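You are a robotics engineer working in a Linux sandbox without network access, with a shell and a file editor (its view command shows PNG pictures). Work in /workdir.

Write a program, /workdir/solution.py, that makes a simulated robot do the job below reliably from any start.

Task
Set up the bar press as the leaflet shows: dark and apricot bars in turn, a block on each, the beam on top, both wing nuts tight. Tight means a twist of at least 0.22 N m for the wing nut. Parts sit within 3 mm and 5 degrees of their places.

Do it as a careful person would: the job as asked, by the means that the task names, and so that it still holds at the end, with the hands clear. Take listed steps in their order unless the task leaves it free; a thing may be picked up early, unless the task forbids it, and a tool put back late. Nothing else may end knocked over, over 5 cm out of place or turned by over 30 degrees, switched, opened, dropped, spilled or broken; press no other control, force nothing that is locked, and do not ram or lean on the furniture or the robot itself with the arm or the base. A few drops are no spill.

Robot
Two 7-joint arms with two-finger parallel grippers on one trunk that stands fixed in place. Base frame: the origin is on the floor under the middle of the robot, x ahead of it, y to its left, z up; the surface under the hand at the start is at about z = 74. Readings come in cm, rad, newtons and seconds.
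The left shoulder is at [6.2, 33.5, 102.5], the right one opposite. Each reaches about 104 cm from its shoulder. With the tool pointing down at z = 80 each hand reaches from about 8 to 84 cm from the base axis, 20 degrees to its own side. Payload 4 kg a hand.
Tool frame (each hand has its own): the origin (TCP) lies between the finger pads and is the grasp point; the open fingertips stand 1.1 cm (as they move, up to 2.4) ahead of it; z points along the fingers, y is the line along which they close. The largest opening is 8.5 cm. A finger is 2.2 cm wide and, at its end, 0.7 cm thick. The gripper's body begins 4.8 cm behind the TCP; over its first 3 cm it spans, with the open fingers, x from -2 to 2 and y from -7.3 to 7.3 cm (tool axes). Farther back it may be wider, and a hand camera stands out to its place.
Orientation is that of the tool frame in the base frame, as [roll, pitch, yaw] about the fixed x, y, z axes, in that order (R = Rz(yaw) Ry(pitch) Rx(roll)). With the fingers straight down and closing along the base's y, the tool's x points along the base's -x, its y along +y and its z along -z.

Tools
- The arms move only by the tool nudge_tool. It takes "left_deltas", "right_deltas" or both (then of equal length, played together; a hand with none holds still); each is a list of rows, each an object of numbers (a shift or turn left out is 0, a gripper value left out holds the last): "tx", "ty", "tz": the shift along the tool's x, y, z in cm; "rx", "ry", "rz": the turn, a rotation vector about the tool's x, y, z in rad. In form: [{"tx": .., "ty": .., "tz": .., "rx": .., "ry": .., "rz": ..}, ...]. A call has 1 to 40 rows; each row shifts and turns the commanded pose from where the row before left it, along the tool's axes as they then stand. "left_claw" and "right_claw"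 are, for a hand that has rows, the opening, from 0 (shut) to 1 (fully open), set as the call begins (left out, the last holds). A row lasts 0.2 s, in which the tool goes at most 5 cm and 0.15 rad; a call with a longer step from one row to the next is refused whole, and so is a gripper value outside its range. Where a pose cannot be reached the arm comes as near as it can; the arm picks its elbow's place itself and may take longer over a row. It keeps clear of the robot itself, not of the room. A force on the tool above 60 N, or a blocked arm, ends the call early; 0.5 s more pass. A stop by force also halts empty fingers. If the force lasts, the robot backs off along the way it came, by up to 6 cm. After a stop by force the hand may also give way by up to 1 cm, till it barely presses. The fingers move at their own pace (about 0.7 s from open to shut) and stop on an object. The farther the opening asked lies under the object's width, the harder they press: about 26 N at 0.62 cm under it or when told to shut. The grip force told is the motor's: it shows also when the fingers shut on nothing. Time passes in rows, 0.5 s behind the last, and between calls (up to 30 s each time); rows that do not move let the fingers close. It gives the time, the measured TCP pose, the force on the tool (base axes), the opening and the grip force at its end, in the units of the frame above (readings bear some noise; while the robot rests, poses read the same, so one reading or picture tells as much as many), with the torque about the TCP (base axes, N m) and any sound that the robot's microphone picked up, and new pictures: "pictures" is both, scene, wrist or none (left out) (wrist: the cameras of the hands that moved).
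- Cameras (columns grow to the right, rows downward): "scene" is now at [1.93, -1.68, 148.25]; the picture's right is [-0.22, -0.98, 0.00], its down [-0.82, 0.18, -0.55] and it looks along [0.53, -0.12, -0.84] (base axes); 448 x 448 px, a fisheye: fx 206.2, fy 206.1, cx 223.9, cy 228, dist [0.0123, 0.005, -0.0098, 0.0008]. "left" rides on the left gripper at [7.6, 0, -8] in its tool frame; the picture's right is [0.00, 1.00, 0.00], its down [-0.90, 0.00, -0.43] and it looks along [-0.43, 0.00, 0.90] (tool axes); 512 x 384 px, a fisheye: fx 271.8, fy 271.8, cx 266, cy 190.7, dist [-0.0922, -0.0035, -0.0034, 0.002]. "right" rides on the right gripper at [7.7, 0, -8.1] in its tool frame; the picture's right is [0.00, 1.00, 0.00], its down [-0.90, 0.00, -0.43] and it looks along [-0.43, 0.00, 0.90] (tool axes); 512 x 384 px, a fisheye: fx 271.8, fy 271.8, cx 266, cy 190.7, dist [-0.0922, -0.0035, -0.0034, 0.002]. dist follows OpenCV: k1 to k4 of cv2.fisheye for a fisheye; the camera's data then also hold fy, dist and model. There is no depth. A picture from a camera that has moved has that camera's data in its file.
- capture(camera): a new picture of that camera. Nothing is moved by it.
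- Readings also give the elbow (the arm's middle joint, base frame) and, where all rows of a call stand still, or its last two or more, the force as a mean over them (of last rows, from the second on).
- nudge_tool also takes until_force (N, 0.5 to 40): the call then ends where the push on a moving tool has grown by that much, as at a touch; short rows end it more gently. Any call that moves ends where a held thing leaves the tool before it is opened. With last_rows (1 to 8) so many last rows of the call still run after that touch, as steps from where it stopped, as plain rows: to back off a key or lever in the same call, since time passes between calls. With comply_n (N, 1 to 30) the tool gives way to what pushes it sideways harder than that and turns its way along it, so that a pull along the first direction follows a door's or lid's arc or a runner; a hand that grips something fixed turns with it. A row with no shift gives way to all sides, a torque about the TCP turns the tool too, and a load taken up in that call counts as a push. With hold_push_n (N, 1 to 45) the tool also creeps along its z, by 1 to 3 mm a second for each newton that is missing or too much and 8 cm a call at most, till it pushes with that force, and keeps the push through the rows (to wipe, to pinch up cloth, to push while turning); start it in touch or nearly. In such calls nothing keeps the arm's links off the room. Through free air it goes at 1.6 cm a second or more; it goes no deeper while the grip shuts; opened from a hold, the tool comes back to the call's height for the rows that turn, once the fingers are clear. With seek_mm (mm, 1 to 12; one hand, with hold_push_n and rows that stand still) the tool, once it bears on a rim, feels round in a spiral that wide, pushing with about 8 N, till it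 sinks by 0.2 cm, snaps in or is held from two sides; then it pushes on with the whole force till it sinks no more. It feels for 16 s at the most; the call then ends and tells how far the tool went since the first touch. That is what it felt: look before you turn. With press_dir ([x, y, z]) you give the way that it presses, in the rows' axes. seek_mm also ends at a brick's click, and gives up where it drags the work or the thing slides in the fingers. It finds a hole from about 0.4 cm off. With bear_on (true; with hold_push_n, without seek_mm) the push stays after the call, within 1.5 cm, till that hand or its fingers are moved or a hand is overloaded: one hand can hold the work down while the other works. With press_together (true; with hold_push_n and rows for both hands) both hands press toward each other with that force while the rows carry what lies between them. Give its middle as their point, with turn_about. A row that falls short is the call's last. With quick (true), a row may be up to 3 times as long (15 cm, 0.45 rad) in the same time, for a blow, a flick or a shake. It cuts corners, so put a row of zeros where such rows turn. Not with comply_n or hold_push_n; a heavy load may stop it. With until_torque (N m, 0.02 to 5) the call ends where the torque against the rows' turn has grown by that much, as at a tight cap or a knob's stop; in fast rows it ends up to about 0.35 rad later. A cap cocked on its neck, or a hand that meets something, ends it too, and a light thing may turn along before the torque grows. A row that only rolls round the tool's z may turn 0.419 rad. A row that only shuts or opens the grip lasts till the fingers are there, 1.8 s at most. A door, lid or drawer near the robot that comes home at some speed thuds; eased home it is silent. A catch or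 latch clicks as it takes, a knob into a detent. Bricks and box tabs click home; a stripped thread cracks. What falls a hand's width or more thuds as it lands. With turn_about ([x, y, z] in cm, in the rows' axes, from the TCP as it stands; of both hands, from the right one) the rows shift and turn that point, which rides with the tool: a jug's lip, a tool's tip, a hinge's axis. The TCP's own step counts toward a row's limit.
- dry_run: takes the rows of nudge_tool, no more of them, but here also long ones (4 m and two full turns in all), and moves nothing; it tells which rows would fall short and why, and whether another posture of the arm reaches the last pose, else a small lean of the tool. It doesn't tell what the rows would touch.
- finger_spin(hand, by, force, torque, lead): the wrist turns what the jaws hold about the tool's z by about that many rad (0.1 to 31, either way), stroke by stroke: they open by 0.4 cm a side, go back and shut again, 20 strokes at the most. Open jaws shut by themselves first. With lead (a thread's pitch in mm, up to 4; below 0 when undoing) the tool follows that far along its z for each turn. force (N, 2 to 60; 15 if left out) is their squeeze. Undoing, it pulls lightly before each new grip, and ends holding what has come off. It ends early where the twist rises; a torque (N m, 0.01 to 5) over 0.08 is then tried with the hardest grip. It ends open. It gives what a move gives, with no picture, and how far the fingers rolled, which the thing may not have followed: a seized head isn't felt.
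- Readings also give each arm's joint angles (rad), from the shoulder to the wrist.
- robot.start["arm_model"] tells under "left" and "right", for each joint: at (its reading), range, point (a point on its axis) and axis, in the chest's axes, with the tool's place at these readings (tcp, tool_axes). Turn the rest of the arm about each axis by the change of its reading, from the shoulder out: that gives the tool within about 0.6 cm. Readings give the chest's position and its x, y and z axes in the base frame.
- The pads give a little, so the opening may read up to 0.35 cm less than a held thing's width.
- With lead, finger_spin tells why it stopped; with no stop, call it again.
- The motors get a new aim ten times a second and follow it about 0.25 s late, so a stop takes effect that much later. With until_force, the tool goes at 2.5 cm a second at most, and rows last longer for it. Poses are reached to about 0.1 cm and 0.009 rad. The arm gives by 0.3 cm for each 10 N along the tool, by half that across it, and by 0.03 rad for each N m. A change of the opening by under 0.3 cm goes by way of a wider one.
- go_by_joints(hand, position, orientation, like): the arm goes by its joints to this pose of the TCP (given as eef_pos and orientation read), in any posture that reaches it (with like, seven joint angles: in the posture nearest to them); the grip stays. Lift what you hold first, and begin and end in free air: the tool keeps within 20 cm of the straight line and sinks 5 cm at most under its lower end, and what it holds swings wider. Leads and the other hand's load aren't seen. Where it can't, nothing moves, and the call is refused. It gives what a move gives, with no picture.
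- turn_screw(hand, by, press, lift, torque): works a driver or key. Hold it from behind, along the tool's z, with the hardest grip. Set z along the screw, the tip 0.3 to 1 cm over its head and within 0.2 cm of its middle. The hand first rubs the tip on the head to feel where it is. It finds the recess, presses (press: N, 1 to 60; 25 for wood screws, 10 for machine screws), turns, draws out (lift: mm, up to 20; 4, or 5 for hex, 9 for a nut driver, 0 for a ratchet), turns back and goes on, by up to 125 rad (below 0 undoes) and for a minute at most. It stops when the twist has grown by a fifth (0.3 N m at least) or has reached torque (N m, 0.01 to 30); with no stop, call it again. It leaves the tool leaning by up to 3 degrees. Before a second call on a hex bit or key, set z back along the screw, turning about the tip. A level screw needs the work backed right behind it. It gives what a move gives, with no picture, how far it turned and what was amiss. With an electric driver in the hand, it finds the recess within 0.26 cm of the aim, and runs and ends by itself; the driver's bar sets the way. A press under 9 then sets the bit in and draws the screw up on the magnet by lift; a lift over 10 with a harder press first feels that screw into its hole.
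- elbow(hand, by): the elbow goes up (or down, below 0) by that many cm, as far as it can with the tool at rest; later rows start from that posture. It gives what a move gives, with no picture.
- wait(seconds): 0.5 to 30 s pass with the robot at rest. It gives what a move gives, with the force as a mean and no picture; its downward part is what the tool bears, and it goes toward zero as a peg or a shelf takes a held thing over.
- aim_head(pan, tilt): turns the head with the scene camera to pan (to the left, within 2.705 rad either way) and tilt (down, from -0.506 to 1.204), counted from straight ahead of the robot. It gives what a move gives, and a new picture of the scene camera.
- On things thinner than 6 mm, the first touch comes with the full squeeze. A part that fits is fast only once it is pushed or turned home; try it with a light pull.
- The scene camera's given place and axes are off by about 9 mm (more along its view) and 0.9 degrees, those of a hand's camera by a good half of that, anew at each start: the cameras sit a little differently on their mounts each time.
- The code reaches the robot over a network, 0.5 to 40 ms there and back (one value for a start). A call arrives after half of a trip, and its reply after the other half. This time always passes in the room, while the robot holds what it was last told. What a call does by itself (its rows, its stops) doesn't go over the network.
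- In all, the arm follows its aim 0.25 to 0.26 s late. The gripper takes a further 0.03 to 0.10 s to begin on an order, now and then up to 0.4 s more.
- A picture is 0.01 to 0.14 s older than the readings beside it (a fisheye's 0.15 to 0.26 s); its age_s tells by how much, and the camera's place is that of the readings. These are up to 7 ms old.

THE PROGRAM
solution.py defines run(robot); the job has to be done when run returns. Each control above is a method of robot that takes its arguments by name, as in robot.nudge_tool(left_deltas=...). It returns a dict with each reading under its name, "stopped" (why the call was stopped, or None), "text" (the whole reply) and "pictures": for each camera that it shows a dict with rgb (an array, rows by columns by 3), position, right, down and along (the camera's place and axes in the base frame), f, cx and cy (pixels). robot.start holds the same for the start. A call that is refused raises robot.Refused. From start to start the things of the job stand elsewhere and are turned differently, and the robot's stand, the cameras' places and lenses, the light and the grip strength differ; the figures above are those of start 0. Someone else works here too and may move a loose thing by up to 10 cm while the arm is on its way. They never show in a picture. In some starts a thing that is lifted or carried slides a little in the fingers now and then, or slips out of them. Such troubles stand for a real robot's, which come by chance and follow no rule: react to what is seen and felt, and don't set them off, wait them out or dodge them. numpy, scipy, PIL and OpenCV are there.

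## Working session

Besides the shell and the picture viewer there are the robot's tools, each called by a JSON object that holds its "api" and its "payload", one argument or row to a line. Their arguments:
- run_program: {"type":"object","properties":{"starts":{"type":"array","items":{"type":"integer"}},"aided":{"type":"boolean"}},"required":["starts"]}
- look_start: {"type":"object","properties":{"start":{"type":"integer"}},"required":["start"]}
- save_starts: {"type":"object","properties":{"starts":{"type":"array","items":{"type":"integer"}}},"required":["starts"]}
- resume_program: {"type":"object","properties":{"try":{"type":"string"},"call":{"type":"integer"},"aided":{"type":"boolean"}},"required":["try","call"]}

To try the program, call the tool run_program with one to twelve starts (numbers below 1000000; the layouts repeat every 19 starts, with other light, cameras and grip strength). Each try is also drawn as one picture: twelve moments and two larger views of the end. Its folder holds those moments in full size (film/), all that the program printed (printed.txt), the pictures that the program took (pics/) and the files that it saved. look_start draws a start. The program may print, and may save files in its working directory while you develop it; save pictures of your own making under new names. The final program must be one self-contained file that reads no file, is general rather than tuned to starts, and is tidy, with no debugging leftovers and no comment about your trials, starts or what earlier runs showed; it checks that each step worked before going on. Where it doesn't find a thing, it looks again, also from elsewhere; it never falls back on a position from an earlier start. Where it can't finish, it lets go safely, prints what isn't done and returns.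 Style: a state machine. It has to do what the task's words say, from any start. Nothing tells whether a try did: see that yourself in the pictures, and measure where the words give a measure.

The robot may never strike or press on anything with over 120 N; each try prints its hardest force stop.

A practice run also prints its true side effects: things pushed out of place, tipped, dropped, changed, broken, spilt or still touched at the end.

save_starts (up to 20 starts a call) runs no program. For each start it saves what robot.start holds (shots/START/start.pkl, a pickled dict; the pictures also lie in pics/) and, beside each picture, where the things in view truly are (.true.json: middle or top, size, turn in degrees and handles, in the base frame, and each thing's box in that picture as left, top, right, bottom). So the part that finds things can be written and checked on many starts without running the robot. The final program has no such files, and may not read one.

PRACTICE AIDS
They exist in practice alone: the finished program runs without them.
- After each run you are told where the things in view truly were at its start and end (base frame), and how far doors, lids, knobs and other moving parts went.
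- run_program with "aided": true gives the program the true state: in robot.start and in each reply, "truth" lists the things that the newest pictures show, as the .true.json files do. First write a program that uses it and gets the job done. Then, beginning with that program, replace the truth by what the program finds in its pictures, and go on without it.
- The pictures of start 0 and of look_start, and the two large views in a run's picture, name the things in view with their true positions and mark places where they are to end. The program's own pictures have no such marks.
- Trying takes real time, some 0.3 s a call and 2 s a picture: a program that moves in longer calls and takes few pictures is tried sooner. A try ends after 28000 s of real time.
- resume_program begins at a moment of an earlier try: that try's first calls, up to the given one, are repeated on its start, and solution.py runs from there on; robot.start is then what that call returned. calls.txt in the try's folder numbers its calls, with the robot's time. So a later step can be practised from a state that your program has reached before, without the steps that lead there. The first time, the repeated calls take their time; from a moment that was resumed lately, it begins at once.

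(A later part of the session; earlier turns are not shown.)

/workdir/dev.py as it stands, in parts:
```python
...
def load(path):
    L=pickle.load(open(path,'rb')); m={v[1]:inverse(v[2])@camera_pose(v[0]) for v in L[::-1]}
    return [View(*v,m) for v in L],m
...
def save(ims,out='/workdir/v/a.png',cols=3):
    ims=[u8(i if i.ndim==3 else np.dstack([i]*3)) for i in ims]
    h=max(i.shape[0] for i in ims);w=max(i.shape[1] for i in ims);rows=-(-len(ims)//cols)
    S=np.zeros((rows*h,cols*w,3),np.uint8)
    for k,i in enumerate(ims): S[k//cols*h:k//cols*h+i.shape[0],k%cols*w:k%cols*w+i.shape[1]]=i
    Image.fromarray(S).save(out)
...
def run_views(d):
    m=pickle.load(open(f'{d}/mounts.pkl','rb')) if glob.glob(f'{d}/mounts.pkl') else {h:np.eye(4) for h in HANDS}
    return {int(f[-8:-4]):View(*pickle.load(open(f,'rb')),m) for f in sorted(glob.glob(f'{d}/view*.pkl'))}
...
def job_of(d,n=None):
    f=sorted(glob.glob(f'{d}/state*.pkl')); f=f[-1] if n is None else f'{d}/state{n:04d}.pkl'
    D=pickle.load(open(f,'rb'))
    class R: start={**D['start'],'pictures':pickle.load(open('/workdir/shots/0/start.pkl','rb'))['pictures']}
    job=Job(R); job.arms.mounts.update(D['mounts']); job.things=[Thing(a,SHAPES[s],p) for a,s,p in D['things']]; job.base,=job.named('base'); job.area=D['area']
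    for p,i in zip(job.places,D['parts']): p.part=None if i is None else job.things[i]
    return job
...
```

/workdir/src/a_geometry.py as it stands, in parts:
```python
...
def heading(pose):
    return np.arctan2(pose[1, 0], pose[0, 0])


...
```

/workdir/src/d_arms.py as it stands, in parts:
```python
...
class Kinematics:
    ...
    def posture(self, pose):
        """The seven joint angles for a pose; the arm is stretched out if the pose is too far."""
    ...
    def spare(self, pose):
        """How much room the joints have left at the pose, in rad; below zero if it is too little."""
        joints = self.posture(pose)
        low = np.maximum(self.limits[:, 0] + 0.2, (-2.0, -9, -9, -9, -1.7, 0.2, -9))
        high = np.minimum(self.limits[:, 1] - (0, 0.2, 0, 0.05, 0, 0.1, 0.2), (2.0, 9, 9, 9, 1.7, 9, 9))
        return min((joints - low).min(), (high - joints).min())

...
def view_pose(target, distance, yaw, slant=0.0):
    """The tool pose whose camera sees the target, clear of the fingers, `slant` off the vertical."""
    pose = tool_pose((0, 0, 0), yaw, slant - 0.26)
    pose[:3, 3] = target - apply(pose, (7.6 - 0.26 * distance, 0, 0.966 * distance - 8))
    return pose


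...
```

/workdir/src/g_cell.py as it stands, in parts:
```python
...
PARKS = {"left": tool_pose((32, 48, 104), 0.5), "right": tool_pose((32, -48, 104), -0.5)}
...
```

```bash
cd /workdir
cp -r src /tmp/src_bak2; tail -120 runs/028_start2/log.txt | cut -c1-220
```

```text
[652s #398]   settled (0, 0) [-0.17 -0.26 18.02] [-0.  2. -1.] [ 1.4 -0.5 -1. ] [-0.02 -0.01  0.02] False 1.6
[653s #399]   entered [0.83 0.07 9.32] [-0.  2. -1.] [-0.4  0.3 -0.7] [ 0.02 -0.01 -0.04] False 1.6
[656s #400]   seated [ 0.03 -0.54  0.62] [-1.  2. -1.] [ 0.1 -0.4 -0.3] [ 0.01  0.   -0.01] True 1.6
[662s #404]   pressed True -0.029
[672s #409] elbow [ 0.24  0.86 -0.78  1.23  0.59  1.28  2.14]
[674s #410] elbow [ 0.55  0.73 -0.12  1.25  0.09  1.17  2.48]
[675s #412] inspect block left [0.91 0.91] [(0.96, np.float64(0.91))]
[675s #412]   moved by [ 0.01 -0.02  0.  ] tilt 0.0
[679s #415]   hover left True 0.003 1.6 0.771 [ 0.06 -0.01  0.  ] 0.146
[683s #417]   at grip [ 0.18 -0.01  0.09] [ 0.3 -0.8 -0.5]
[684s #418]   closed [ 0.16 -0.01 -0.01] [ 0.4 -0.3 -0.6] 1.62 22.0
[694s #423]   load 0.606 [-0.05  0.05 -0.01] [-0.   -0.13  0.7 ]
[694s #423]   base 0.973 [-0.11  0.31  0.  ] -0.764
[694s #423]   wall 0.806 [ 0.28 -0.29 -0.  ] -2.349
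[694s #423]   wall 0.85 [-0.24  0.55 -0.  ] 0.043
[700s #428]   settled (0, 0) [-0.51 -0.97 18.  ] [-1. -1. -2.] [-0.5  0.2 -1.4] [ 0.   -0.01 -0.03] False 1.62
[702s #429]   entered [-0.51 -0.35 10.31] [-1. -1. -2.] [-0.3  0.5 -1.3] [ 0.04 -0.01 -0.01] False 1.62
[704s #430]   seated [-0.01 -0.71  0.5 ] [-1. -1. -2.] [ 0.4 -0.2  1.1] [ 0.03 -0.    0.05] True 1.62
[710s #434]   pressed True -0.009
[717s #441] inspect block left [0.75 0.76] [(0.89, np.float64(0.75))]
[717s #441]   moved by [0.   0.02 0.  ] tilt 0.0
[721s #444]   hover left True 0.003 1.6 0.794 [-0.03 -0.02  0.  ] 0.146
[724s #446]   at grip [-0.08 -0.07  0.05] [ 0.7 -0.8  0.3]
[725s #447]   closed [-0.08 -0.07 -0.06] [-0.6 -1.   0.3] 1.58 22.3
[732s #452]   load 0.653 [-0.05 -0.08 -0.01] [ 0.   -0.22 -0.12]
[732s #452]   base 0.975 [ 0.31 -0.1  -0.  ] 0.813
[732s #452]   wall 0.913 [0.2  0.06 0.  ] -3.088
[732s #452]   wall 0.846 [-0.21  0.51 -0.  ] -0.65
[738s #457]   settled (0, 0) [ 0.59 -0.38 16.11] [ 4.  7. -7.] [ 0.7  0.  -0.4] [ 0.02 -0.02  0.02] False 1.58
[740s #458]   entered [0.19 0.24 9.41] [ 4.  7. -7.] [ 0.3 -0.2 -1. ] [ 0.01 -0.    0.04] False 1.58
[742s #459]   seated [-0.41 -0.41  0.21] [ 2.  7. -7.] [0.3 0.2 0.6] [-0.   -0.03 -0.03] True 1.58
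[747s #463]   pressed True -0.013
[752s #465] elbow [ 1.41  0.93  0.75  1.02 -0.58  1.38 -1.42]
[754s #466] elbow [ 1.4   0.92  0.73  1.02 -0.57  1.38 -1.42]
[760s #471] inspect block left [0.81 0.82] [(0.92, np.float64(0.82))]
[760s #471]   moved by [0.01 0.06 0.  ] tilt 0.0
[766s #474]   hover left True 0.007 1.6 0.735 [-0.02 -0.04  0.  ] 0.268
[770s #476]   at grip [ 0.01 -0.01  0.12] [0.5 0.2 0.2]
[771s #477]   closed [ 0.   -0.02  0.1 ] [-0.7  0.8  0.1] 1.61 21.6
[779s #482]   load 0.469 [-0.06 -0.1  -0.02] [-0.   -0.19 -0.65]
[779s #482]   base 0.967 [0.12 0.14 0.  ] -0.313
[779s #482]   wall 0.95 [ 0.   -0.13 -0.  ] -1.975
[779s #482]   wall 0.856 [-0.29  0.59 -0.  ] 1.62
[780s #483]   settled (0, 0) [-0.1   0.11 16.83] [ 4.  4. -1.] [-0.4  0.2 -0.9] [ 0.02  0.01 -0.01] False 1.61
[781s #484]   entered [-0.    0.7  14.43] [ 6.  4. -1.] [-1.2  0.3  0.7] [0.04 0.02 0.02] True 1.61
[787s #490]   settled (0.06, 0) [ 1.12  0.22 17.63] [ 2. -2. -1.] [-0.   0.2 -1. ] [-0.01 -0.01 -0.01] False 1.61
[789s #491]   entered [ 0.68 -0.26 10.63] [ 2. -1. -1.] [ 0.4 -0.5 -0.8] [ 0.03 -0.01 -0.03] False 1.61
[791s #492]   seated [ 0.68 -0.57  0.43] [ 1. -1. -1.] [-0.4  0.1  0.7] [0.   0.01 0.03] True 1.61
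[796s #496]   pressed True -0.016
[809s #504] inspect beam right [0.97 0.97] [(0.8, np.float64(0.97))]
[809s #504]   moved by [ 0.02 -0.05  0.  ] tilt 0.0
[815s #507]   hover right True 0.003 2.8 0.814 [-0.01  0.02  0.  ] 0.195
[819s #509]   at grip [-0.11 -0.12 -0.02] [ 0.3 -0.7 -0.6]
[820s #510]   closed [-0.1  -0.11 -0.04] [ 0.4 -0.3  0.5] 2.82 21.8
[829s #515]   load 0.868 [ 0.   -0.22  0.01] [-0.   -0.01  2.48]
[829s #515]   base 0.964 [-0.23 -0.6  -0.  ] 1.679
[829s #515]   wall 0.918 [ 0.16 -0.13 -0.  ] 0.259
[829s #515]   wall 0.822 [-0.33  0.42 -0.  ] 0.315
[834s #520]   settled (0, 0) [ 0.36  0.18 29.  ] [-2.  0. -2.] [ 0.4 -0.1  0.2] [-0.01  0.   -0.01] False 2.82
[836s #521]   entered [-0.24  0.4  21.  ] [-2.  0. -2.] [ 0.1  0.3 -1.4] [-0.01  0.01  0.  ] False 2.82
[839s #522]   seated [-0.64  0.43  0.8 ] [-0.  0. -2.] [ 1.2  0.7 -0.6] [ 0.02  0.07 -0.01] True 2.82
[845s #526]   pressed True 0.017
[855s #533] inspect nut right [0.74 0.74] [(0.24, np.float64(0.74))]
[855s #533]   moved by [0.01 0.07 0.  ] tilt 0.0
[859s #536]   hover right True 0.0 1.75 0.6 [0.03 0.01 0.  ] 0.146
[867s #542]   at grip [ 0.   -0.01 -0.01] [-0.8  0.3  0.4]
[868s #543]   closed [ 0.   -0.01 -0.02] [ 0.9 -0.3 -0.2] 1.77 21.5
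[880s #549]   load 0.615 [-0.02 -0.31 -0.02] [ 0.   -0.03  1.12]
[880s #549]   base 0.87 [ 0.05 -0.5  -0.  ] 0.444
[880s #549]   wall 0.916 [ 0.14 -0.03 -0.  ] -0.449
[880s #549]   wall 0.967 [-0.21  0.29 -0.  ] -3.678
[885s #554]   settled [-0.   -0.19 13.63] [-0. -2. -1.] [ 0.5 -1.1 -1.2] [ 0.05 -0.   -0.01] False 1.77
[887s #555]   touched [-0.67  0.34  8.23] [8. 4. 8.] [-0.1 -0.7 -0.1] [ 0.02 -0.02 -0.02] True 1.77
[894s #556]   turned [0.12 0.13 7.03] [-0.  0. -0.] [0.4  0.99 2.6 ] [ 0.06  0.01 -0.03] False 1.77
[895s #557]   pulled [0.12 0.13 7.03] [-0.  0. -0.] [ 0.6 -0.5  0.5] [ 0.03  0.01 -0.01] True 1.77
[904s #561]   stroke 0.641 3.131 False 1.79 [-1.3 -4.9 -0.4] [-0.07  0.04  0.04] [ 1.07  1.11  1.31  1.13 -1.04  1.55 -1.1 ]
[913s #565]   stroke 0.578 3.133 False 1.65 [-1.6 -4.6  0.1] [-0.04  0.05  0.03] [ 1.06  1.11  1.31  1.13 -1.05  1.55 -1.09]
[922s #569]   stroke 0.516 3.132 False 1.67 [-2.5 -2.3  1.1] [0.04 0.05 0.01] [ 1.07  1.11  1.31  1.13 -1.04  1.55 -1.1 ]
[930s #573]   stroke 0.454 3.138 False 1.69 [ 0.  -1.4  0.5] [ 0.    0.01 -0.04] [ 1.07  1.11  1.3   1.13 -1.04  1.54 -1.09]
[938s #577]   stroke 0.391 3.134 False 1.69 [-0.9 -3.   1.2] [-0.02 -0.02  0.01] [ 1.07  1.11  1.31  1.13 -1.04  1.54 -1.1 ]
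[946s #581]   stroke 0.329 3.132 False 1.68 [-0.8 -1.9  0.2] [ 0.   -0.01  0.  ] [ 1.07  1.11  1.31  1.14 -1.04  1.54 -1.09]
[955s #585]   stroke 0.267 3.14 False 1.67 [-1.4 -4.7 -0.7] [-0.07 -0.02  0.02] [ 1.06  1.11  1.3   1.13 -1.05  1.54 -1.09]
[967s #589]   stroke 0.204 3.137 False 1.7 [-0.8 -0.3 -0.2] [ 0.05  0.06 -0.01] [ 0.43  0.87 -0.32  1.1   0.26  1.21 -1.83]
[978s #593]   stroke 0.142 3.136 False 1.67 [ 3.4 -0.4 -1.1] [ 0.   -0.03 -0.03] [ 0.31  0.93 -0.63  1.09  0.53  1.27 -1.98]
[990s #597]   stroke 0.079 3.139 False 1.71 [ 0.2 -0.6 -0.3] [0.01 0.02 0.  ] [ 0.29  0.94 -0.68  1.09  0.56  1.28 -2.  ]
[1003s #601]   stroke 0.017 2.973 True 1.72 [-2.2  0.1  0.7] [ 0.   -0.01  0.07] [ 0.27  0.96 -0.74  1.09  0.62  1.3  -1.87]
[1004s #602]     twist 0.17 1.72 [0.  0.5 0.6]
[1005s #603]     twist 0.22 1.72 [ 2.2 -0.1  0.4]
[1007s #604]     twist 0.28 1.72 [-0.8 -0.6  1.1]
[1008s #605]     twist 0.34 1.75 [1.  0.  0.4]
[1009s #606]     twist 0.34 1.75 [ 0.9  0.3 -0.3]
[1027s #617] inspect nut left [0.77 0.77] [(0.22, np.float64(0.77))]
[1027s #617]   moved by [0.   0.01 0.  ] tilt 0.0
[1032s #620]   hover left True 0.0 1.75 0.673 [0.03 0.04 0.  ] 0.247
[1039s #625]   at grip [0.01 0.01 0.02] [ 0.4 -0.1  0.9]
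[1040s #626]   closed [0.01 0.   0.01] [-0.2 -0.6 -0.5] 1.8 21.7
[1052s #632]   load 0.609 [-0.02 -0.01 -0.01] [-0.   -0.03  1.47]
[1052s #632]   base 0.784 [-0.26  0.5   0.  ] -7.615
[1052s #632]   wall 0.914 [0.09 0.26 0.  ] -3.657
[1052s #632]   wall 0.35 [ 0.  0. -0.] -0.551
[1057s #637]   settled [-0.53 -0.24 13.9 ] [-1.  1. -1.] [-0.4 -0.4 -0.2] [-0.01  0.01 -0.01] False 1.8
[1059s #638]   touched [-0.05  0.47  8.21] [-1.  1. -2.] [ 0.3 -0.6 -0.1] [-0.03  0.03  0.03] True 1.8
[1066s #639]   turned [-0.04  0.48  7.2 ] [-0. -0.  0.] [ 0.8 -0.2  1.6] [ 0.03  0.   -0.02] False 1.8
[1067s #640]   pulled [-0.04  0.38  7.2 ] [ 0. -0.  1.] [ 0.8 -0.2 -0.1] [ 0.02 -0.04 -0.1 ] True 1.8
[1076s #644]   stroke 0.658 3.14 False 1.69 [-0.4  0.7 -0.5] [ 0.07 -0.05 -0.03] [-0.21  0.79 -0.77  1.47  0.58  1.12  1.12]
[1084s #648]   stroke 0.595 3.141 False 1.66 [-0.4 -1.2 -0.3] [ 0.04 -0.02  0.01] [-0.37  0.99 -1.21  1.47  0.94  1.32  0.87]
[1092s #652]   stroke 0.533 3.141 False 1.67 [-1.5  0.9  0.9] [0.07 0.   0.02] [-0.37  0.99 -1.2   1.47  0.94  1.32  0.88]
[1102s #656]   stroke 0.47 3.139 False 1.7 [0.  3.8 0.2] [0.04 0.01 0.  ] [-0.36  0.99 -1.2   1.46  0.94  1.32  0.88]
[1111s #660]   stroke 0.408 3.14 False 1.67 [-2.2  1.2 -0.3] [ 0.08 -0.01  0.04] [-0.36  0.99 -1.2   1.46  0.94  1.33  0.88]
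[1119s #664]   stroke 0.345 3.14 False 1.69 [-1.  3.  0.] [0.1  0.07 0.  ] [-0.36  0.99 -1.2   1.46  0.94  1.32  0.88]
[1127s #668]   stroke 0.283 3.134 False 1.69 [-2.6  0.9 -0.9] [0.1  0.01 0.03] [-0.36  0.99 -1.2   1.47  0.94  1.32  0.88]
[1138s #672]   stroke 0.221 3.139 False 1.66 [1.2 4.7 0.2] [0.09 0.   0.02] [ 0.43  0.67  0.36  1.5  -0.25  1.02  1.78]
[1150s #676]   stroke 0.158 3.139 False 1.68 [-0.7  4.3  0. ] [ 0.15 -0.01  0.05] [ 0.5   0.69  0.48  1.5  -0.35  1.04  1.86]
[1162s #680]   stroke 0.096 3.14 False 1.65 [1.6 3.7 0. ] [ 0.14 -0.01  0.  ] [ 0.64  0.74  0.74  1.52 -0.54  1.09  2.01]
[1174s #684]   stroke 0.033 2.976 True 1.73 [-1.4  0.9  0.1] [0.03 0.04 0.06] [ 0.68  0.76  0.81  1.52 -0.59  1.12  1.89]
[1176s #685]     twist 0.31 1.73 [-0.6  0.   0.5]
[1177s #686]     twist 0.31 1.73 [-0.6 -0.1  0.5]
[1178s #687]     twist 0.32 1.73 [-0.6 -0.7 -0.6]
[1180s #688]     twist 0.35 1.74 [0.  0.1 0.6]
[1184s #692] END 18
```

View /workdir/runs/028_start2/film.png

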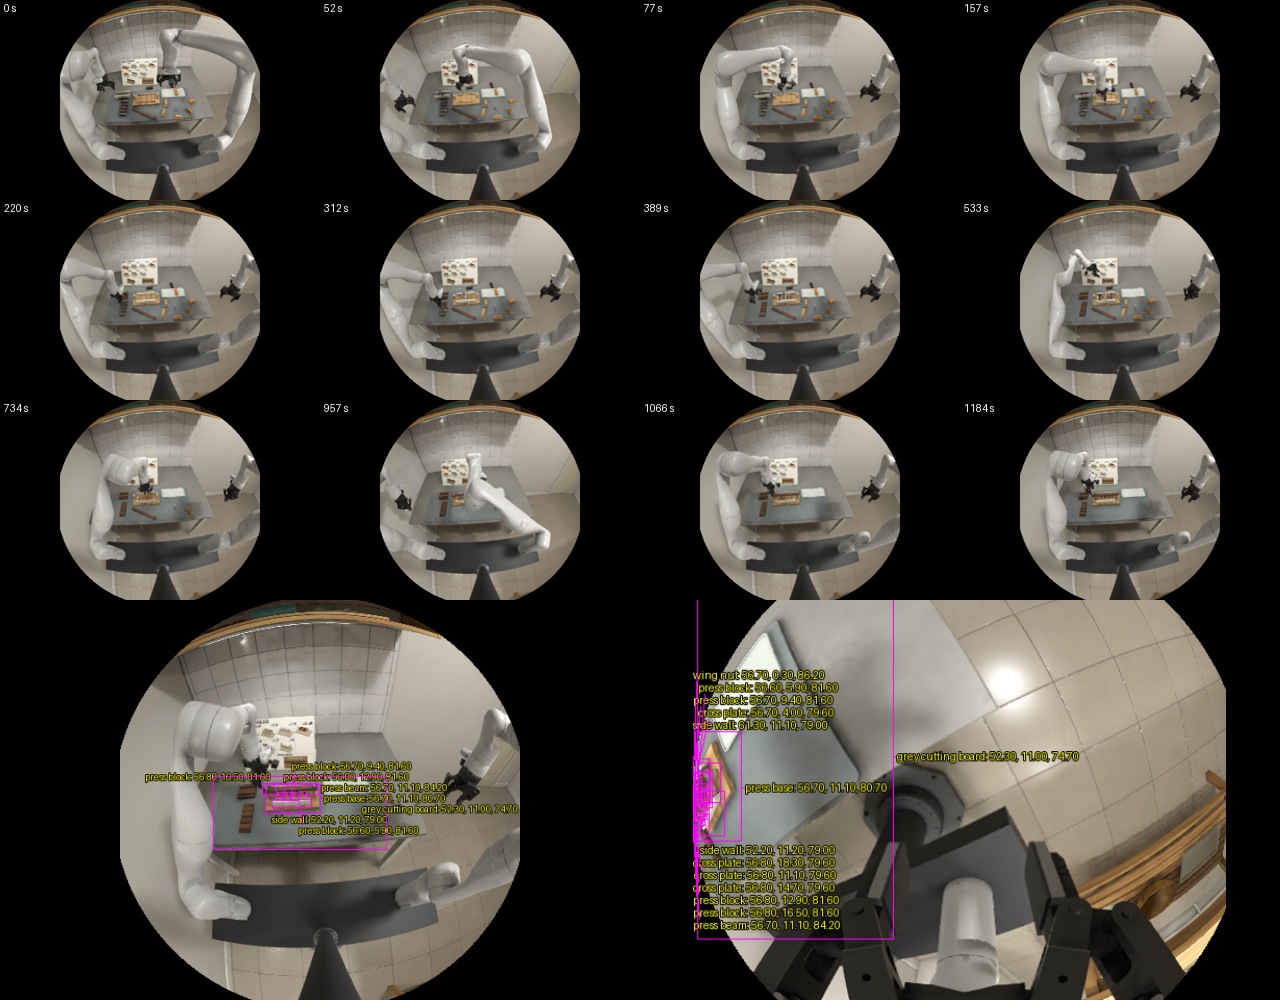

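```bash
cd /workdir; head -60 runs/028_start11/log.txt | cut -c1-220; echo; grep -n -B14 -A6 "not seated" runs/028_start17/log.txt | cut -c1-200; echo; grep -B4 -A8 SETBACK runs/028_start13/log.txt runs/028_start15/log.txt -h| cut -c1-200
```

```text
[76s #39] calibrated 0.981 [63.12  0.23 77.75] 1.552
[76s #39] wall [[66.5, 26.6, 78.1], [71.3, 26.6, 78.1]]
[76s #39] plate [[52.9, 24.0, 77.6], [49.5, 23.9, 77.6], [59.7, 24.0, 77.6], [46.1, 23.8, 77.6], [56.3, 24.0, 77.6]]
[76s #39] beam [[51.2, 4.0, 76.2]]
[76s #39] apricot bar [[80.3, -23.8, 75.0], [56.0, -45.3, 75.0]]
[76s #39] block [[42.4, -30.9, 77.2], [42.3, -11.7, 77.2], [63.5, -43.6, 76.5], [49.3, -44.2, 75.8]]
[76s #39] dark bar [[45.8, -21.9, 76.4], [75.0, -6.8, 76.4]]
[76s #39] nut [[42.3, 0.5, 76.5], [44.0, 6.5, 76.5]]
[114s #45] inspect wall left [0.66 0.65] [(0.78, np.float64(0.65))]
[114s #45]   moved by [ 0.03 -0.07  0.  ] tilt 0.0
[122s #48]   hover left True 0.003 1.0 0.795 [-0.    0.02  0.  ] 0.206
[126s #50]   at grip [ 0.14  0.13 -0.08] [-0.4  0.3  0.3]
[127s #51]   closed [ 0.13  0.12 -0.06] [-1.2  0.3 -0.5] 0.96 21.9
[137s #54] SETBACK align the wall has slipped out of the fingers
[137s #54] lost at [58.54  0.15 81.05] None
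[138s #55] SETBACK recover the left arm was stopped on its way: stopped in row 1 (left hand): the held thing left the tool; the commanded pose is now the measured one
[148s #62] inspect wall left [0.63 0.63] [(0.75, np.float64(0.63))]
[148s #62]   moved by [ 0.07 -0.08  0.  ] tilt 0.0
[156s #65]   hover left True 0.003 1.0 0.828 [0.02 0.01 0.  ] 0.146
[160s #67]   at grip [ 0.18 -0.03 -0.09] [-0.6  0.  -0.8]
[161s #68]   closed [ 0.17 -0.02 -0.19] [0.4 0.5 0. ] 0.98 21.4
[172s #73]   load 0.781 [0.02 0.15 0.  ] [0.   0.05 0.55]
[172s #73]   base 1.0 [ 0.21  0.07 -0.  ] -0.411
[173s #74]   settled (0, 0) [-3.13 -1.97 20.  ] [-4. 46. -2.] [0.19 0.4  0.9 ] [ 0.04 -0.04  0.04] True 0.98
[173s #74]   entered [-3.13 -1.97 20.  ] [-4. 46. -2.] [0.19 0.4  0.9 ] [ 0.04 -0.04  0.04] True 0.98
[173s #74] SETBACK insert the wall met the press too early
[189s #85] examined 0.959 [-0.16  0.   -0.16] [-0.   -0.02  0.  ]
[212s #95]   base 0.764 [ 0.01 -0.    0.  ]
[223s #100]   load 0.557 [ 0.01 -0.14  0.02] [ 0.    0.03 -2.3 ]
[223s #100]   base 1.0 [ 0.2   0.01 -0.  ] -0.047
[224s #101]   settled (0, 0) [-3.63  0.8  21.48] [ 1. 56.  1.] [0.18 0.8  0.6 ] [ 0.02 -0.14  0.02] True 0.98
[224s #101]   entered [-3.63  0.8  21.48] [ 1. 56.  1.] [0.18 0.8  0.6 ] [ 0.02 -0.14  0.02] True 0.98
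[224s #101] SETBACK insert the wall met the press too early
[240s #112] examined 0.871 [ 0.39 -0.   -0.15] [ 0.   -0.01 -0.  ]
[263s #122]   base 0.783 [ 0.   -0.03  0.  ]
[273s #125] SETBACK align the wall met the press too early
[278s #127] elbow [ 1.3   0.44  0.91  1.61 -0.36  1.27 -0.33]
[280s #128] elbow [ 0.98  0.36  0.42  1.6  -0.16  1.22 -0.53]
[290s #137] examined 1.0 [ 0.24 -0.    0.25] [-0.   -0.02  0.  ]
[313s #147]   base 0.789 [-0.02  0.    0.  ]
[324s #152]   load 0.434 [-0.02  0.08  0.01] [ 0.   -0.08 -0.96]
[324s #152]   base 0.992 [ 0.29 -0.18 -0.  ] 0.965
[326s #153]   settled (0, 0) [-2.49  0.11 20.72] [ 0. 48. -6.] [ 0.52 -0.99 -0.4 ] [-0.02 -0.08 -0.02] True 0.98
[326s #153]   entered [-2.49  0.11 20.72] [ 0. 48. -6.] [ 0.52 -0.99 -0.4 ] [-0.02 -0.08 -0.02] True 0.98
[326s #153] SETBACK insert the wall met the press too early
[331s #155] elbow [ 1.17  0.4   0.7   1.59 -0.28  1.24 -0.41]
[332s #156] elbow [ 1.05  0.38  0.53  1.59 -0.2   1.23 -0.49]
[343s #165] examined 0.897 [ 0.6  -0.   -0.32] [-0.    0.03  0.  ]
[366s #175]   base 0.783 [-0.03 -0.04  0.  ]
[376s #178] SETBACK align the wall met the press too early
[381s #180] elbow [ 1.24  0.43  0.83  1.6  -0.33  1.26 -0.36]
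[382s #181] elbow [ 1.18  0.4   0.72  1.59 -0.28  1.25 -0.4 ]
[393s #190] examined 0.936 [-0.75 -0.    0.16] [ 0.   -0.07  0.  ]
[416s #200]   base 0.777 [0.02 0.01 0.  ]
[427s #203] SETBACK align the wall met the press too early
[432s #205] elbow [ 1.37  0.49  1.04  1.59 -0.43  1.32 -0.27]
[434s #206] elbow [ 0.94  0.36  0.36  1.58 -0.13  1.23 -0.56]
[445s #215] examined 1.0 [ 0.72  0.   -0.45] [-0.    0.07  0.  ]
[467s #225]   base 0.79 [-0.   -0.01  0.  ]
[478s #228] SETBACK align the wall met the press too early

146-[604s #363]   pressed True -0.007
147-[618s #371] inspect apricot bar left [0.73 0.73] [(0.93, np.float64(0.73))]
148-[618s #371]   moved by [-0.04  0.03  0.  ] tilt 0.0
149-[622s #374]   hover left True 0.004 3.0 0.893 [0.01 0.06 0.  ] 0.146
150-[626s #376]   at grip [-0.07 -0.17  0.06] [ 0.7  0.5 -0.1]
151-[627s #377]   closed [-0.09 -0.19  0.06] [ 0.2 -1.   0.2] 3.01 36.6
152-[635s #382]   load 0.741 [-0.01  0.06 -0.03] [-0.   -0.13 -0.81]
153-[635s #382]   base 0.939 [0.12 0.12 0.  ] -1.471
154-[635s #382]   wall 0.838 [ 0.16 -0.37 -0.  ] -6.812
155-[635s #382]   wall 0.805 [-0.58  0.69 -0.  ] -0.774
156-[636s #383]   settled (0, 0) [-0.02  0.2  37.49] [ 4. -0. -1.] [ 0.3 -0.2  0.3] [0.02 0.01 0.02] False 3.01
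157-[637s #384]   entered [ 0.17  0.19 30.09] [ 6. -0.  1.] [ 0.41  0.7  -1.1 ] [-0.02  0.    0.02] False 3.01
158-[638s #385]   seated [ 0.07  0.4  28.79] [ 3. -0. -1.] [-0.9   0.21 -0.3 ] [0.01 0.03 0.  ] False 3.01
159-[645s #389]   pressed False 0.003
160:[646s #390] SETBACK press_home the apricot bar is not seated
161-[660s #398] inspect apricot bar right [0.86] [(0.35, np.float64(0.0))]
162-[660s #398]   moved by [-0.07  0.07  0.  ] tilt 0.207
163-[660s #398] SETBACK inspect there is no way to take the apricot bar
164-[696s #404] inspect apricot bar right [0.85] [(0.35, np.float64(0.0))]
165-[696s #404]   moved by [-0.03 -0.03  0.  ] tilt 0.207
166-[696s #404] SETBACK inspect there is no way to take the apricot bar

[634s #386]   pressed True -0.015
[648s #394] inspect block left [0.74 0.74] [(0.96, np.float64(0.74))]
[648s #394]   moved by [ 0.02 -0.01  0.  ] tilt 0.0
[652s #397]   hover left True 0.002 1.6 0.019 [0.1  0.76 0.  ] 0.236
[652s #397] SETBACK pick the block has been moved
[659s #405] inspect block left [0.   0.77] [(0.71, np.float64(0.77))]
[659s #405]   moved by [ 4.04 -6.48  0.  ] tilt 0.0
[664s #408]   hover left True 0.002 1.6 0.747 [0.   0.04 0.  ] 0.146
[668s #410]   at grip [-0.1   0.02 -0.04] [-0.6  0.3 -0.2]
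[669s #411]   closed [-0.2   0.01 -0.02] [ 0.1 -0.5 -0.3] 1.6 37.1
[678s #416]   load 0.42 [-0.06  0.06 -0.02] [ 0.   -0.22  0.54]
[678s #416]   base 0.935 [0.14 0.32 0.  ] -0.889
[678s #416]   wall 0.755 [ 0.23 -0.25 -0.  ] -5.338
--
[789s #501] inspect beam left [0.93 0.94] [(0.86, np.float64(0.93))]
[789s #501]   moved by [ 0.07 -0.01  0.  ] tilt 0.0
[795s #504]   hover left True 0.526 2.8 0.815 [-0.03  0.06  0.  ] 0.403
[798s #506]   at grip [-0.22  0.16 -0.82] [-0.3  0.5 -0.3]
[798s #506] SETBACK pick the fingers met something above the beam
[807s #514] inspect beam left [0.94 0.94] [(0.85, np.float64(0.94))]
[807s #514]   moved by [-0.    0.01  0.  ] tilt 0.0
[812s #517]   hover left True 0.526 2.8 0.789 [-0.01  0.01  0.  ] 0.247
[815s #519]   at grip [ 0.09 -0.09 -0.  ] [ 1.   1.  -0.1]
[816s #520]   closed [ 0.08 -0.09 -0.02] [0.2 0.5 0.2] 2.78 22.8
[823s #525]   load 0.581 [-0.01 -0.03  0.01] [-0.   -0.07  0.31]
[823s #525]   base 0.952 [ 0.24 -0.8  -0.  ] 1.111
[823s #525]   wall 0.849 [ 0.59 -0.06 -0.  ] -3.509
```

```bash
cd /workdir; grep -h "pressed\|inspect" runs/028_start*/log.txt | awk '/inspect/{n=$4} /pressed/{a[n]=a[n]" "$5} END{for(k in a) print k, a[k]}'; sed -n 40,110p runs/028_start11/calls.txt | cut -c1-200
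```

```text
block  -0.015 -0.025 -0.015 0.002 -0.021 0.005 0.01 -0.017 -0.029 -0.009 -0.013 -0.016 -0.031 -0.014 -0.004 -0.001
apricot  0.005 -0.003 -0.007 -0.023 -0.019 0.003 -0.028 -0.015 -0.024 -0.012
dark  -0.036 -0.011 -0.032 -0.004 -0.025 -0.007 -0.003 -0.033 -0.03 -0.014
beam  0.011 0.007 0.017 -0.005
plate  -0.026 -0.032 -0.019 -0.011 -0.018 -0.009 -0.019 -0.011 -0.034 -0.026 -0.015 -0.01 -0.001 -0.039 -0.012 -0.001 -0.026 -0.039 -0.016 -0.01 -0.028 -0.015 -0.043 -0.04 -0.01
wall  -0.059 -0.073 -0.055 -0.065 -0.03 -0.059 -0.072 -0.071 -0.048 -0.064
40 109.7 s nudge_tool
41 110.7 s wait
42 110.7 s capture
43 113.1 s nudge_tool
44 114.1 s wait
45 114.1 s capture
46 121.5 s nudge_tool
47 122.5 s wait
48 122.5 s capture
49 124.4 s nudge_tool
50 126.1 s nudge_tool
51 127.0 s nudge_tool
52 128.9 s nudge_tool
53 135.7 s nudge_tool
54 137.0 s nudge_tool
55 137.7 s nudge_tool
56 138.6 s nudge_tool
57 142.5 s nudge_tool
58 143.5 s wait
59 143.5 s capture
60 146.9 s nudge_tool
61 147.9 s wait
62 147.9 s capture
63 155.2 s nudge_tool
64 156.2 s wait
65 156.2 s capture
66 158.0 s nudge_tool
67 159.7 s nudge_tool
68 160.9 s nudge_tool
69 162.9 s nudge_tool
70 169.7 s nudge_tool
71 171.0 s nudge_tool
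72 172.0 s wait
73 172.0 s capture
74 173.3 s nudge_tool
75 174.2 s nudge_tool
76 178.1 s nudge_tool
77 179.2 s wait
78 179.2 s capture
79 183.0 s nudge_tool
80 184.0 s wait
81 184.0 s capture
82 184.7 s nudge_tool
83 185.7 s wait
84 185.7 s capture
85 189.3 s nudge_tool
86 194.2 s nudge_tool
87 200.1 s nudge_tool
88 201.1 s wait
89 201.1 s capture
90 205.7 s nudge_tool
91 206.7 s wait
92 206.7 s capture
93 211.0 s nudge_tool
94 212.0 s wait
95 212.0 s capture
96 215.9 s nudge_tool
97 220.7 s nudge_tool
98 222.0 s nudge_tool
99 223.0 s wait
100 223.0 s capture
101 224.2 s nudge_tool
102 225.2 s nudge_tool
103 229.1 s nudge_tool
104 230.1 s wait
105 230.1 s capture
106 233.6 s nudge_tool
107 234.6 s wait
108 234.6 s capture
109 235.3 s nudge_tool
110 236.3 s wait
```

View /workdir/runs/028_start11/film.png

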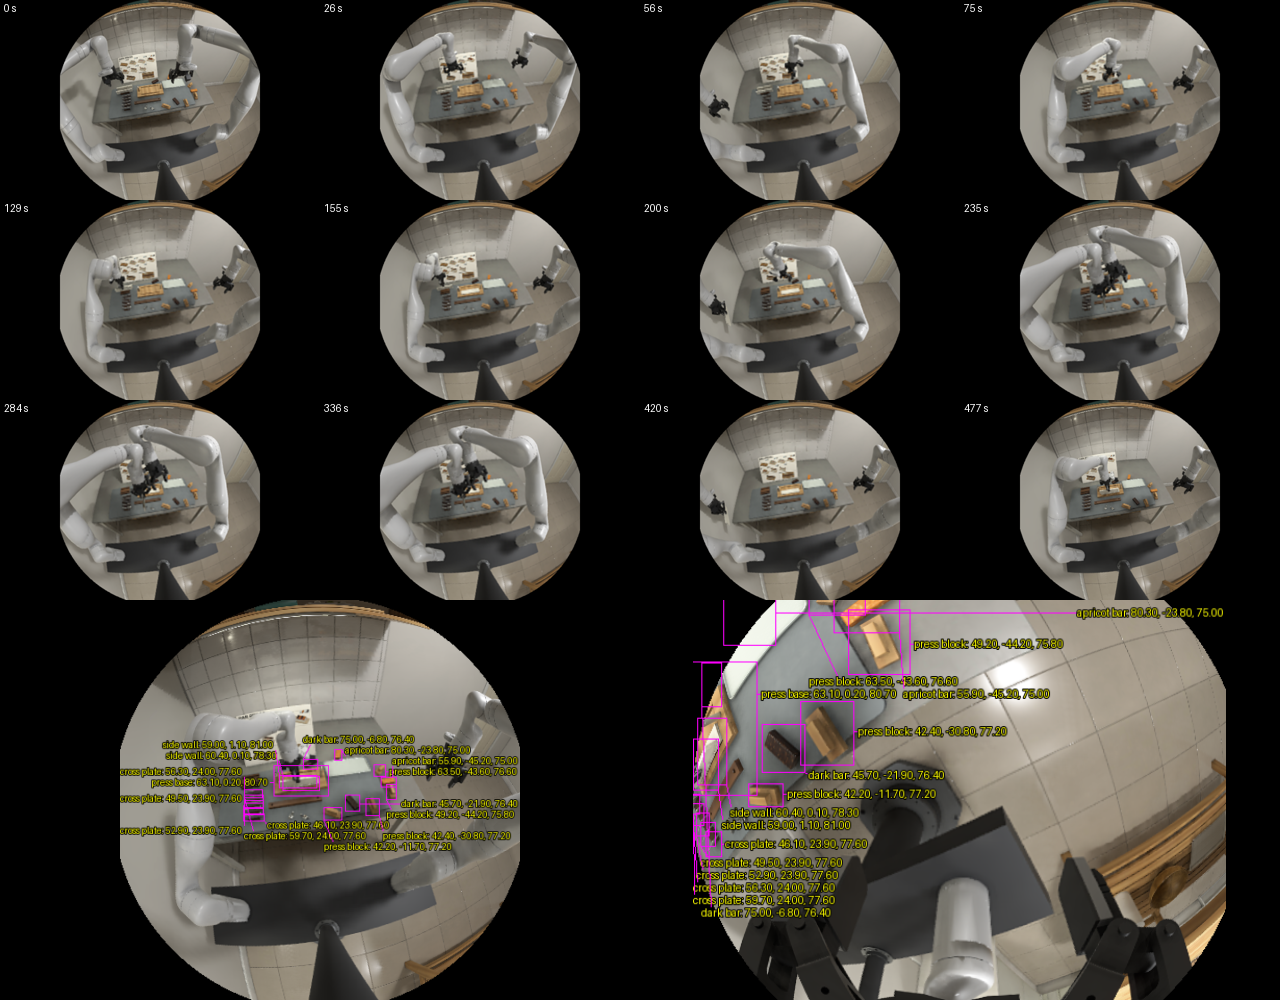

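```bash
cd /workdir; python - <<'E'
exec(open('dev.py').read())
T=json.load(open('shots/9/pics/000_scene.true.json'))
print({k:v for k,v in T.items() if k!='things'})
for t in T['things'][:1]+T['things'][3:4]+T['things'][8:13]: print(t)
V=run_views('runs/028_start11'); print(list(V))
save([V[k].rgb for k in (73,78,81,84,88,91)])
E
```

```text
{'time_s': 0.0}
{'name': 'press base', 'centre': [56.8, 1.0, 80.7], 'size': [25.6, 13.2, 10.5], 'yaw': -90.0, 'tilt': 0, 'foot_top_z': [75.4, 85.9], 'box': [193, 289, 256, 317]}
{'name': 'cross plate', 'centre': [41.0, 23.5, 77.6], 'size': [8.7, 0.3, 3.6], 'yaw': -90.0, 'tilt': 0, 'foot_top_z': [75.8, 79.4], 'box': [156, 326, 179, 333]}
{'name': 'dark bar', 'centre': [64.3, -27.5, 76.8], 'size': [3.0, 7.6, 2.0], 'yaw': -17.0, 'tilt': 0, 'foot_top_z': [75.8, 77.8], 'box': [277, 285, 294, 296]}
{'name': 'press block', 'centre': [76.3, -8.2, 75.4], 'size': [3.1, 7.8, 3.6], 'yaw': 179.0, 'tilt': 111, 'foot_top_z': [73.3, 77.5], 'box': [236, 271, 252, 278]}
{'name': 'apricot bar', 'centre': [73.7, -41.1, 75.0], 'size': [3.0, 7.6, 2.0], 'yaw': -56.0, 'tilt': 0, 'foot_top_z': [74.0, 76.0], 'box': [298, 272, 308, 282]}
{'name': 'press block', 'centre': [72.8, -25.8, 75.8], 'size': [3.1, 7.8, 3.6], 'yaw': -3.0, 'tilt': 0, 'foot_top_z': [74.0, 77.6], 'box': [270, 275, 283, 284]}
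{'name': 'dark bar', 'centre': [56.9, -43.8, 75.7], 'size': [3.0, 7.6, 2.0], 'yaw': -51.0, 'tilt': 14, 'foot_top_z': [73.9, 77.5], 'box': [311, 293, 328, 310]}
[6, 7, 10, 11, 14, 15, 18, 19, 23, 26, 29, 33, 36, 39, 42, 45, 48, 59, 62, 65, 73, 78, 81, 84, 89, 92, 95, 100, 105, 108, 111, 116, 119, 122, 130, 133, 136, 141, 144, 147, 152, 158, 161, 164, 169, 172, 175, 183, 186, 189, 194, 197, 200, 208, 211, 214, 219, 222, 225]Traceback (most recent call last):
  File "<stdin>", line 6, in <module>
KeyError: 88
```

View /workdir/v/a.png

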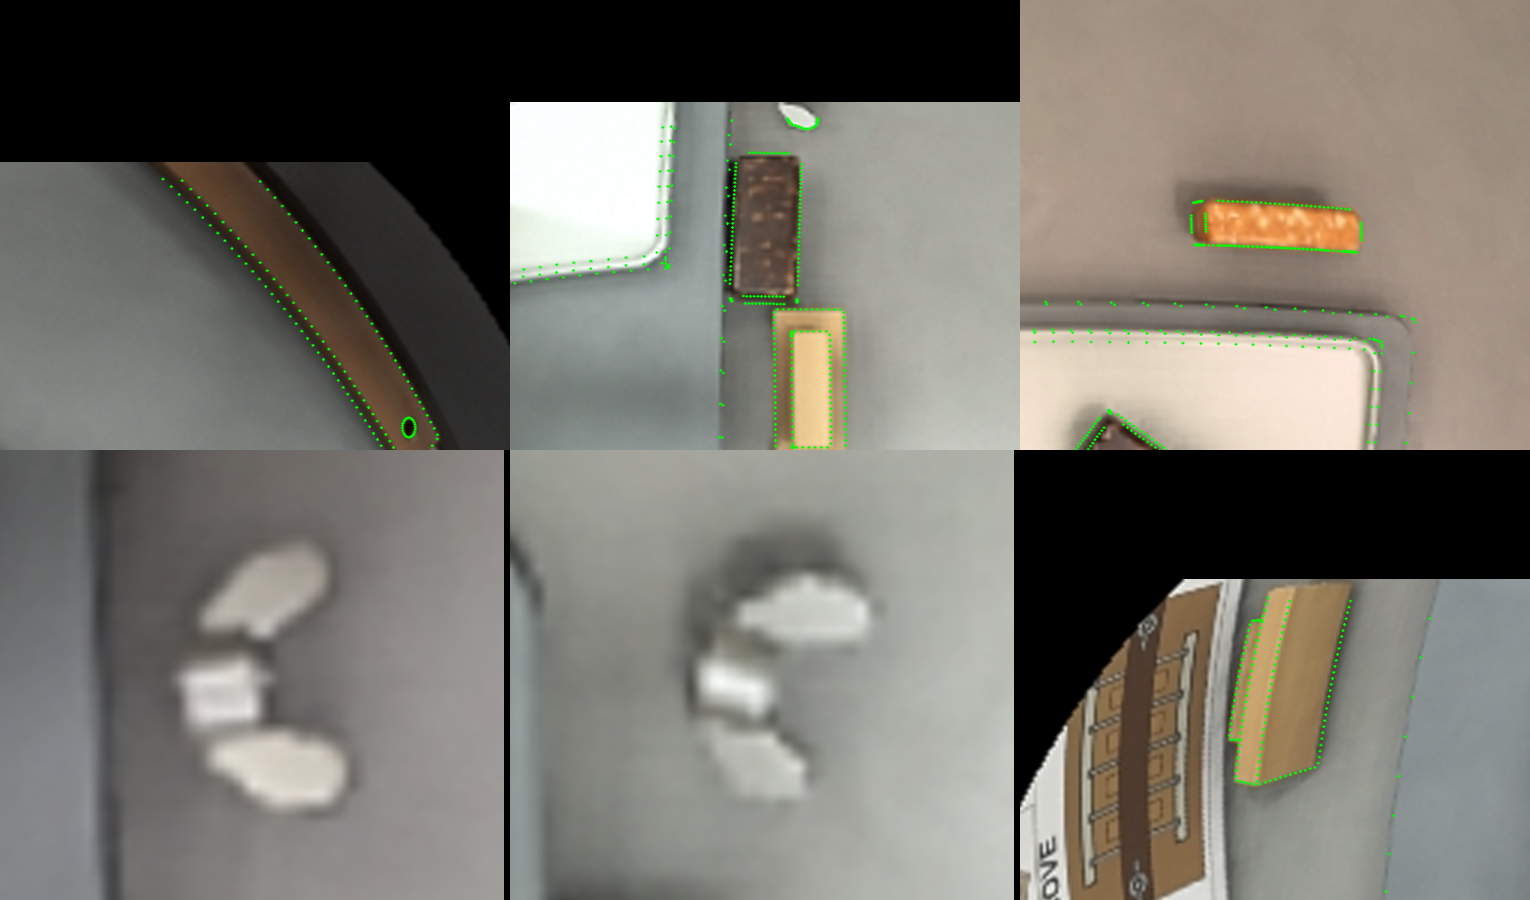

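```bash
cd /workdir; python - <<'E'
exec(open('dev.py').read())
V=run_views('runs/028_start11')
save([V[k].rgb for k in (73,81,84,89,92,95)])
E
```

```text
(no output)
```

View /workdir/v/a.png

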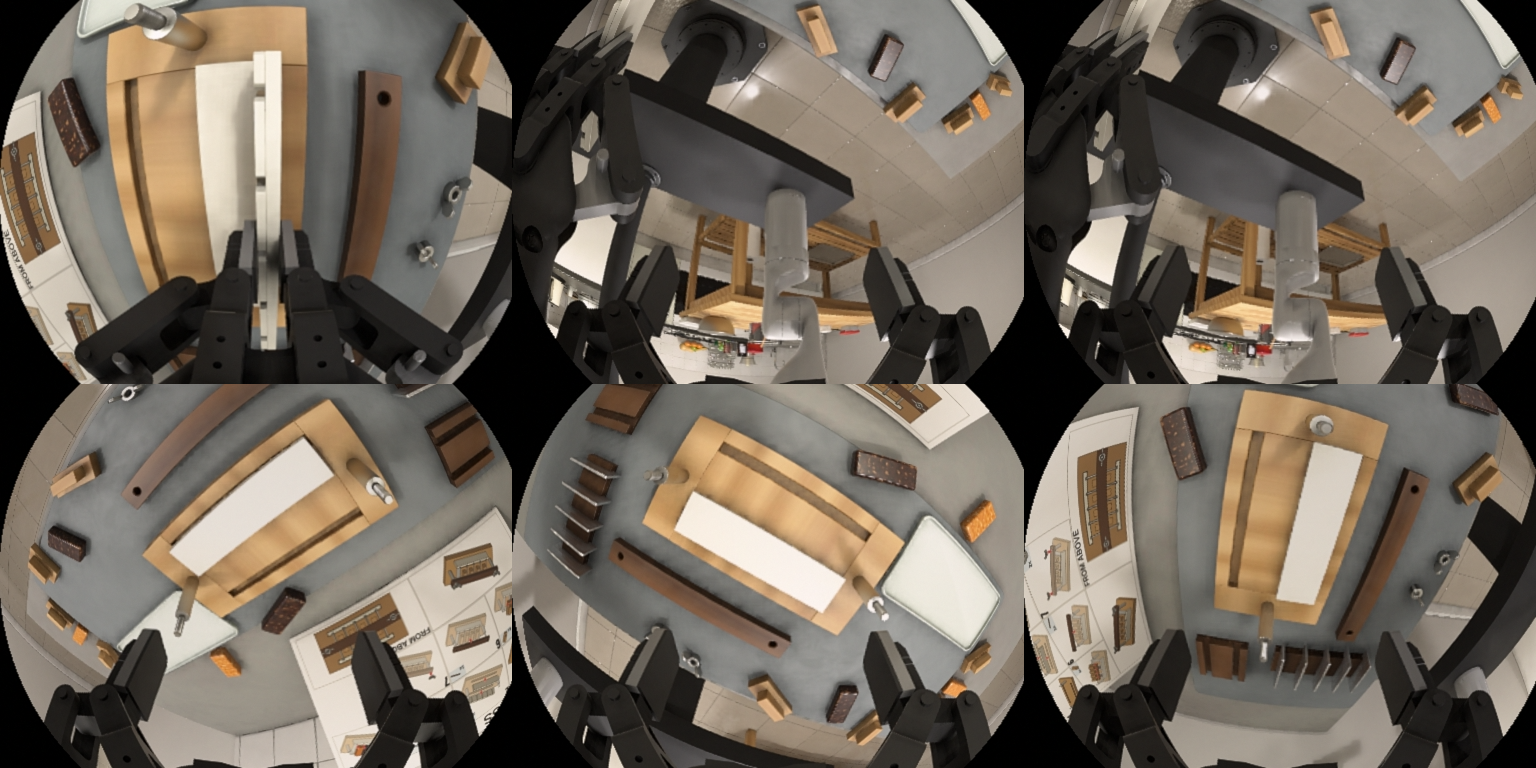

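```bash
cd /workdir; python - <<'E'
exec(open('dev.py').read())
V=run_views('runs/028_start11')
for k in (78,81,84): print(k,V[k].hand); print(V[k].tool[:3])
print(view_pose(np.array([40,5,96.]),26,1.2,1.0)[:3]); print(PARKS['right'][:3])
job=job_of('runs/028_start11')
for y in (1.2,1.8): 
  p=view_pose(np.array([40,5,96.]),26,y,1.0);print(job.arms.kinematics['right'].posture(p),job.arms.kinematics['right'].spare(p), heading(p))
print(job.arms.kinematics['right'].limits.T)
E
ls runs/028_start11 | grep -v view
```

```text
78 left
[[  1.     0.     0.    39.95]
 [  0.    -1.    -0.     4.99]
 [  0.     0.    -1.   100.14]]
81 right
[[  0.73   0.57  -0.38  39.8 ]
 [  0.51  -0.82  -0.26  -6.81]
 [ -0.46  -0.01  -0.89 108.36]]
84 right
[[  0.72   0.58  -0.37  39.8 ]
 [  0.52  -0.81  -0.26  -6.63]
 [ -0.45  -0.01  -0.89 108.45]]
[[  0.27   0.93  -0.24  43.96]
 [  0.69  -0.36  -0.63  15.18]
 [ -0.67   0.    -0.74 109.21]]
[[  0.88  -0.48  -0.    32.  ]
 [ -0.48  -0.88   0.   -48.  ]
 [ -0.     0.    -1.   104.  ]]
[0.98 1.22 0.   0.   0.31 2.63 0.43] -0.6847300444988522 1.2000000000000002
[1.2  1.19 0.   0.   0.67 2.48 1.03] -0.5416931134208247 1.7999999999999998
[[-3.05 -2.2  -3.05  0.03 -3.05 -2.04 -3.05]
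 [ 3.05  2.2   3.05  2.53  3.05  2.04  3.05]]
calls.txt
film
film.png
log.txt
mounts.pkl
pics
printed.txt
solution.py
state0039.pkl
state0056.pkl
```

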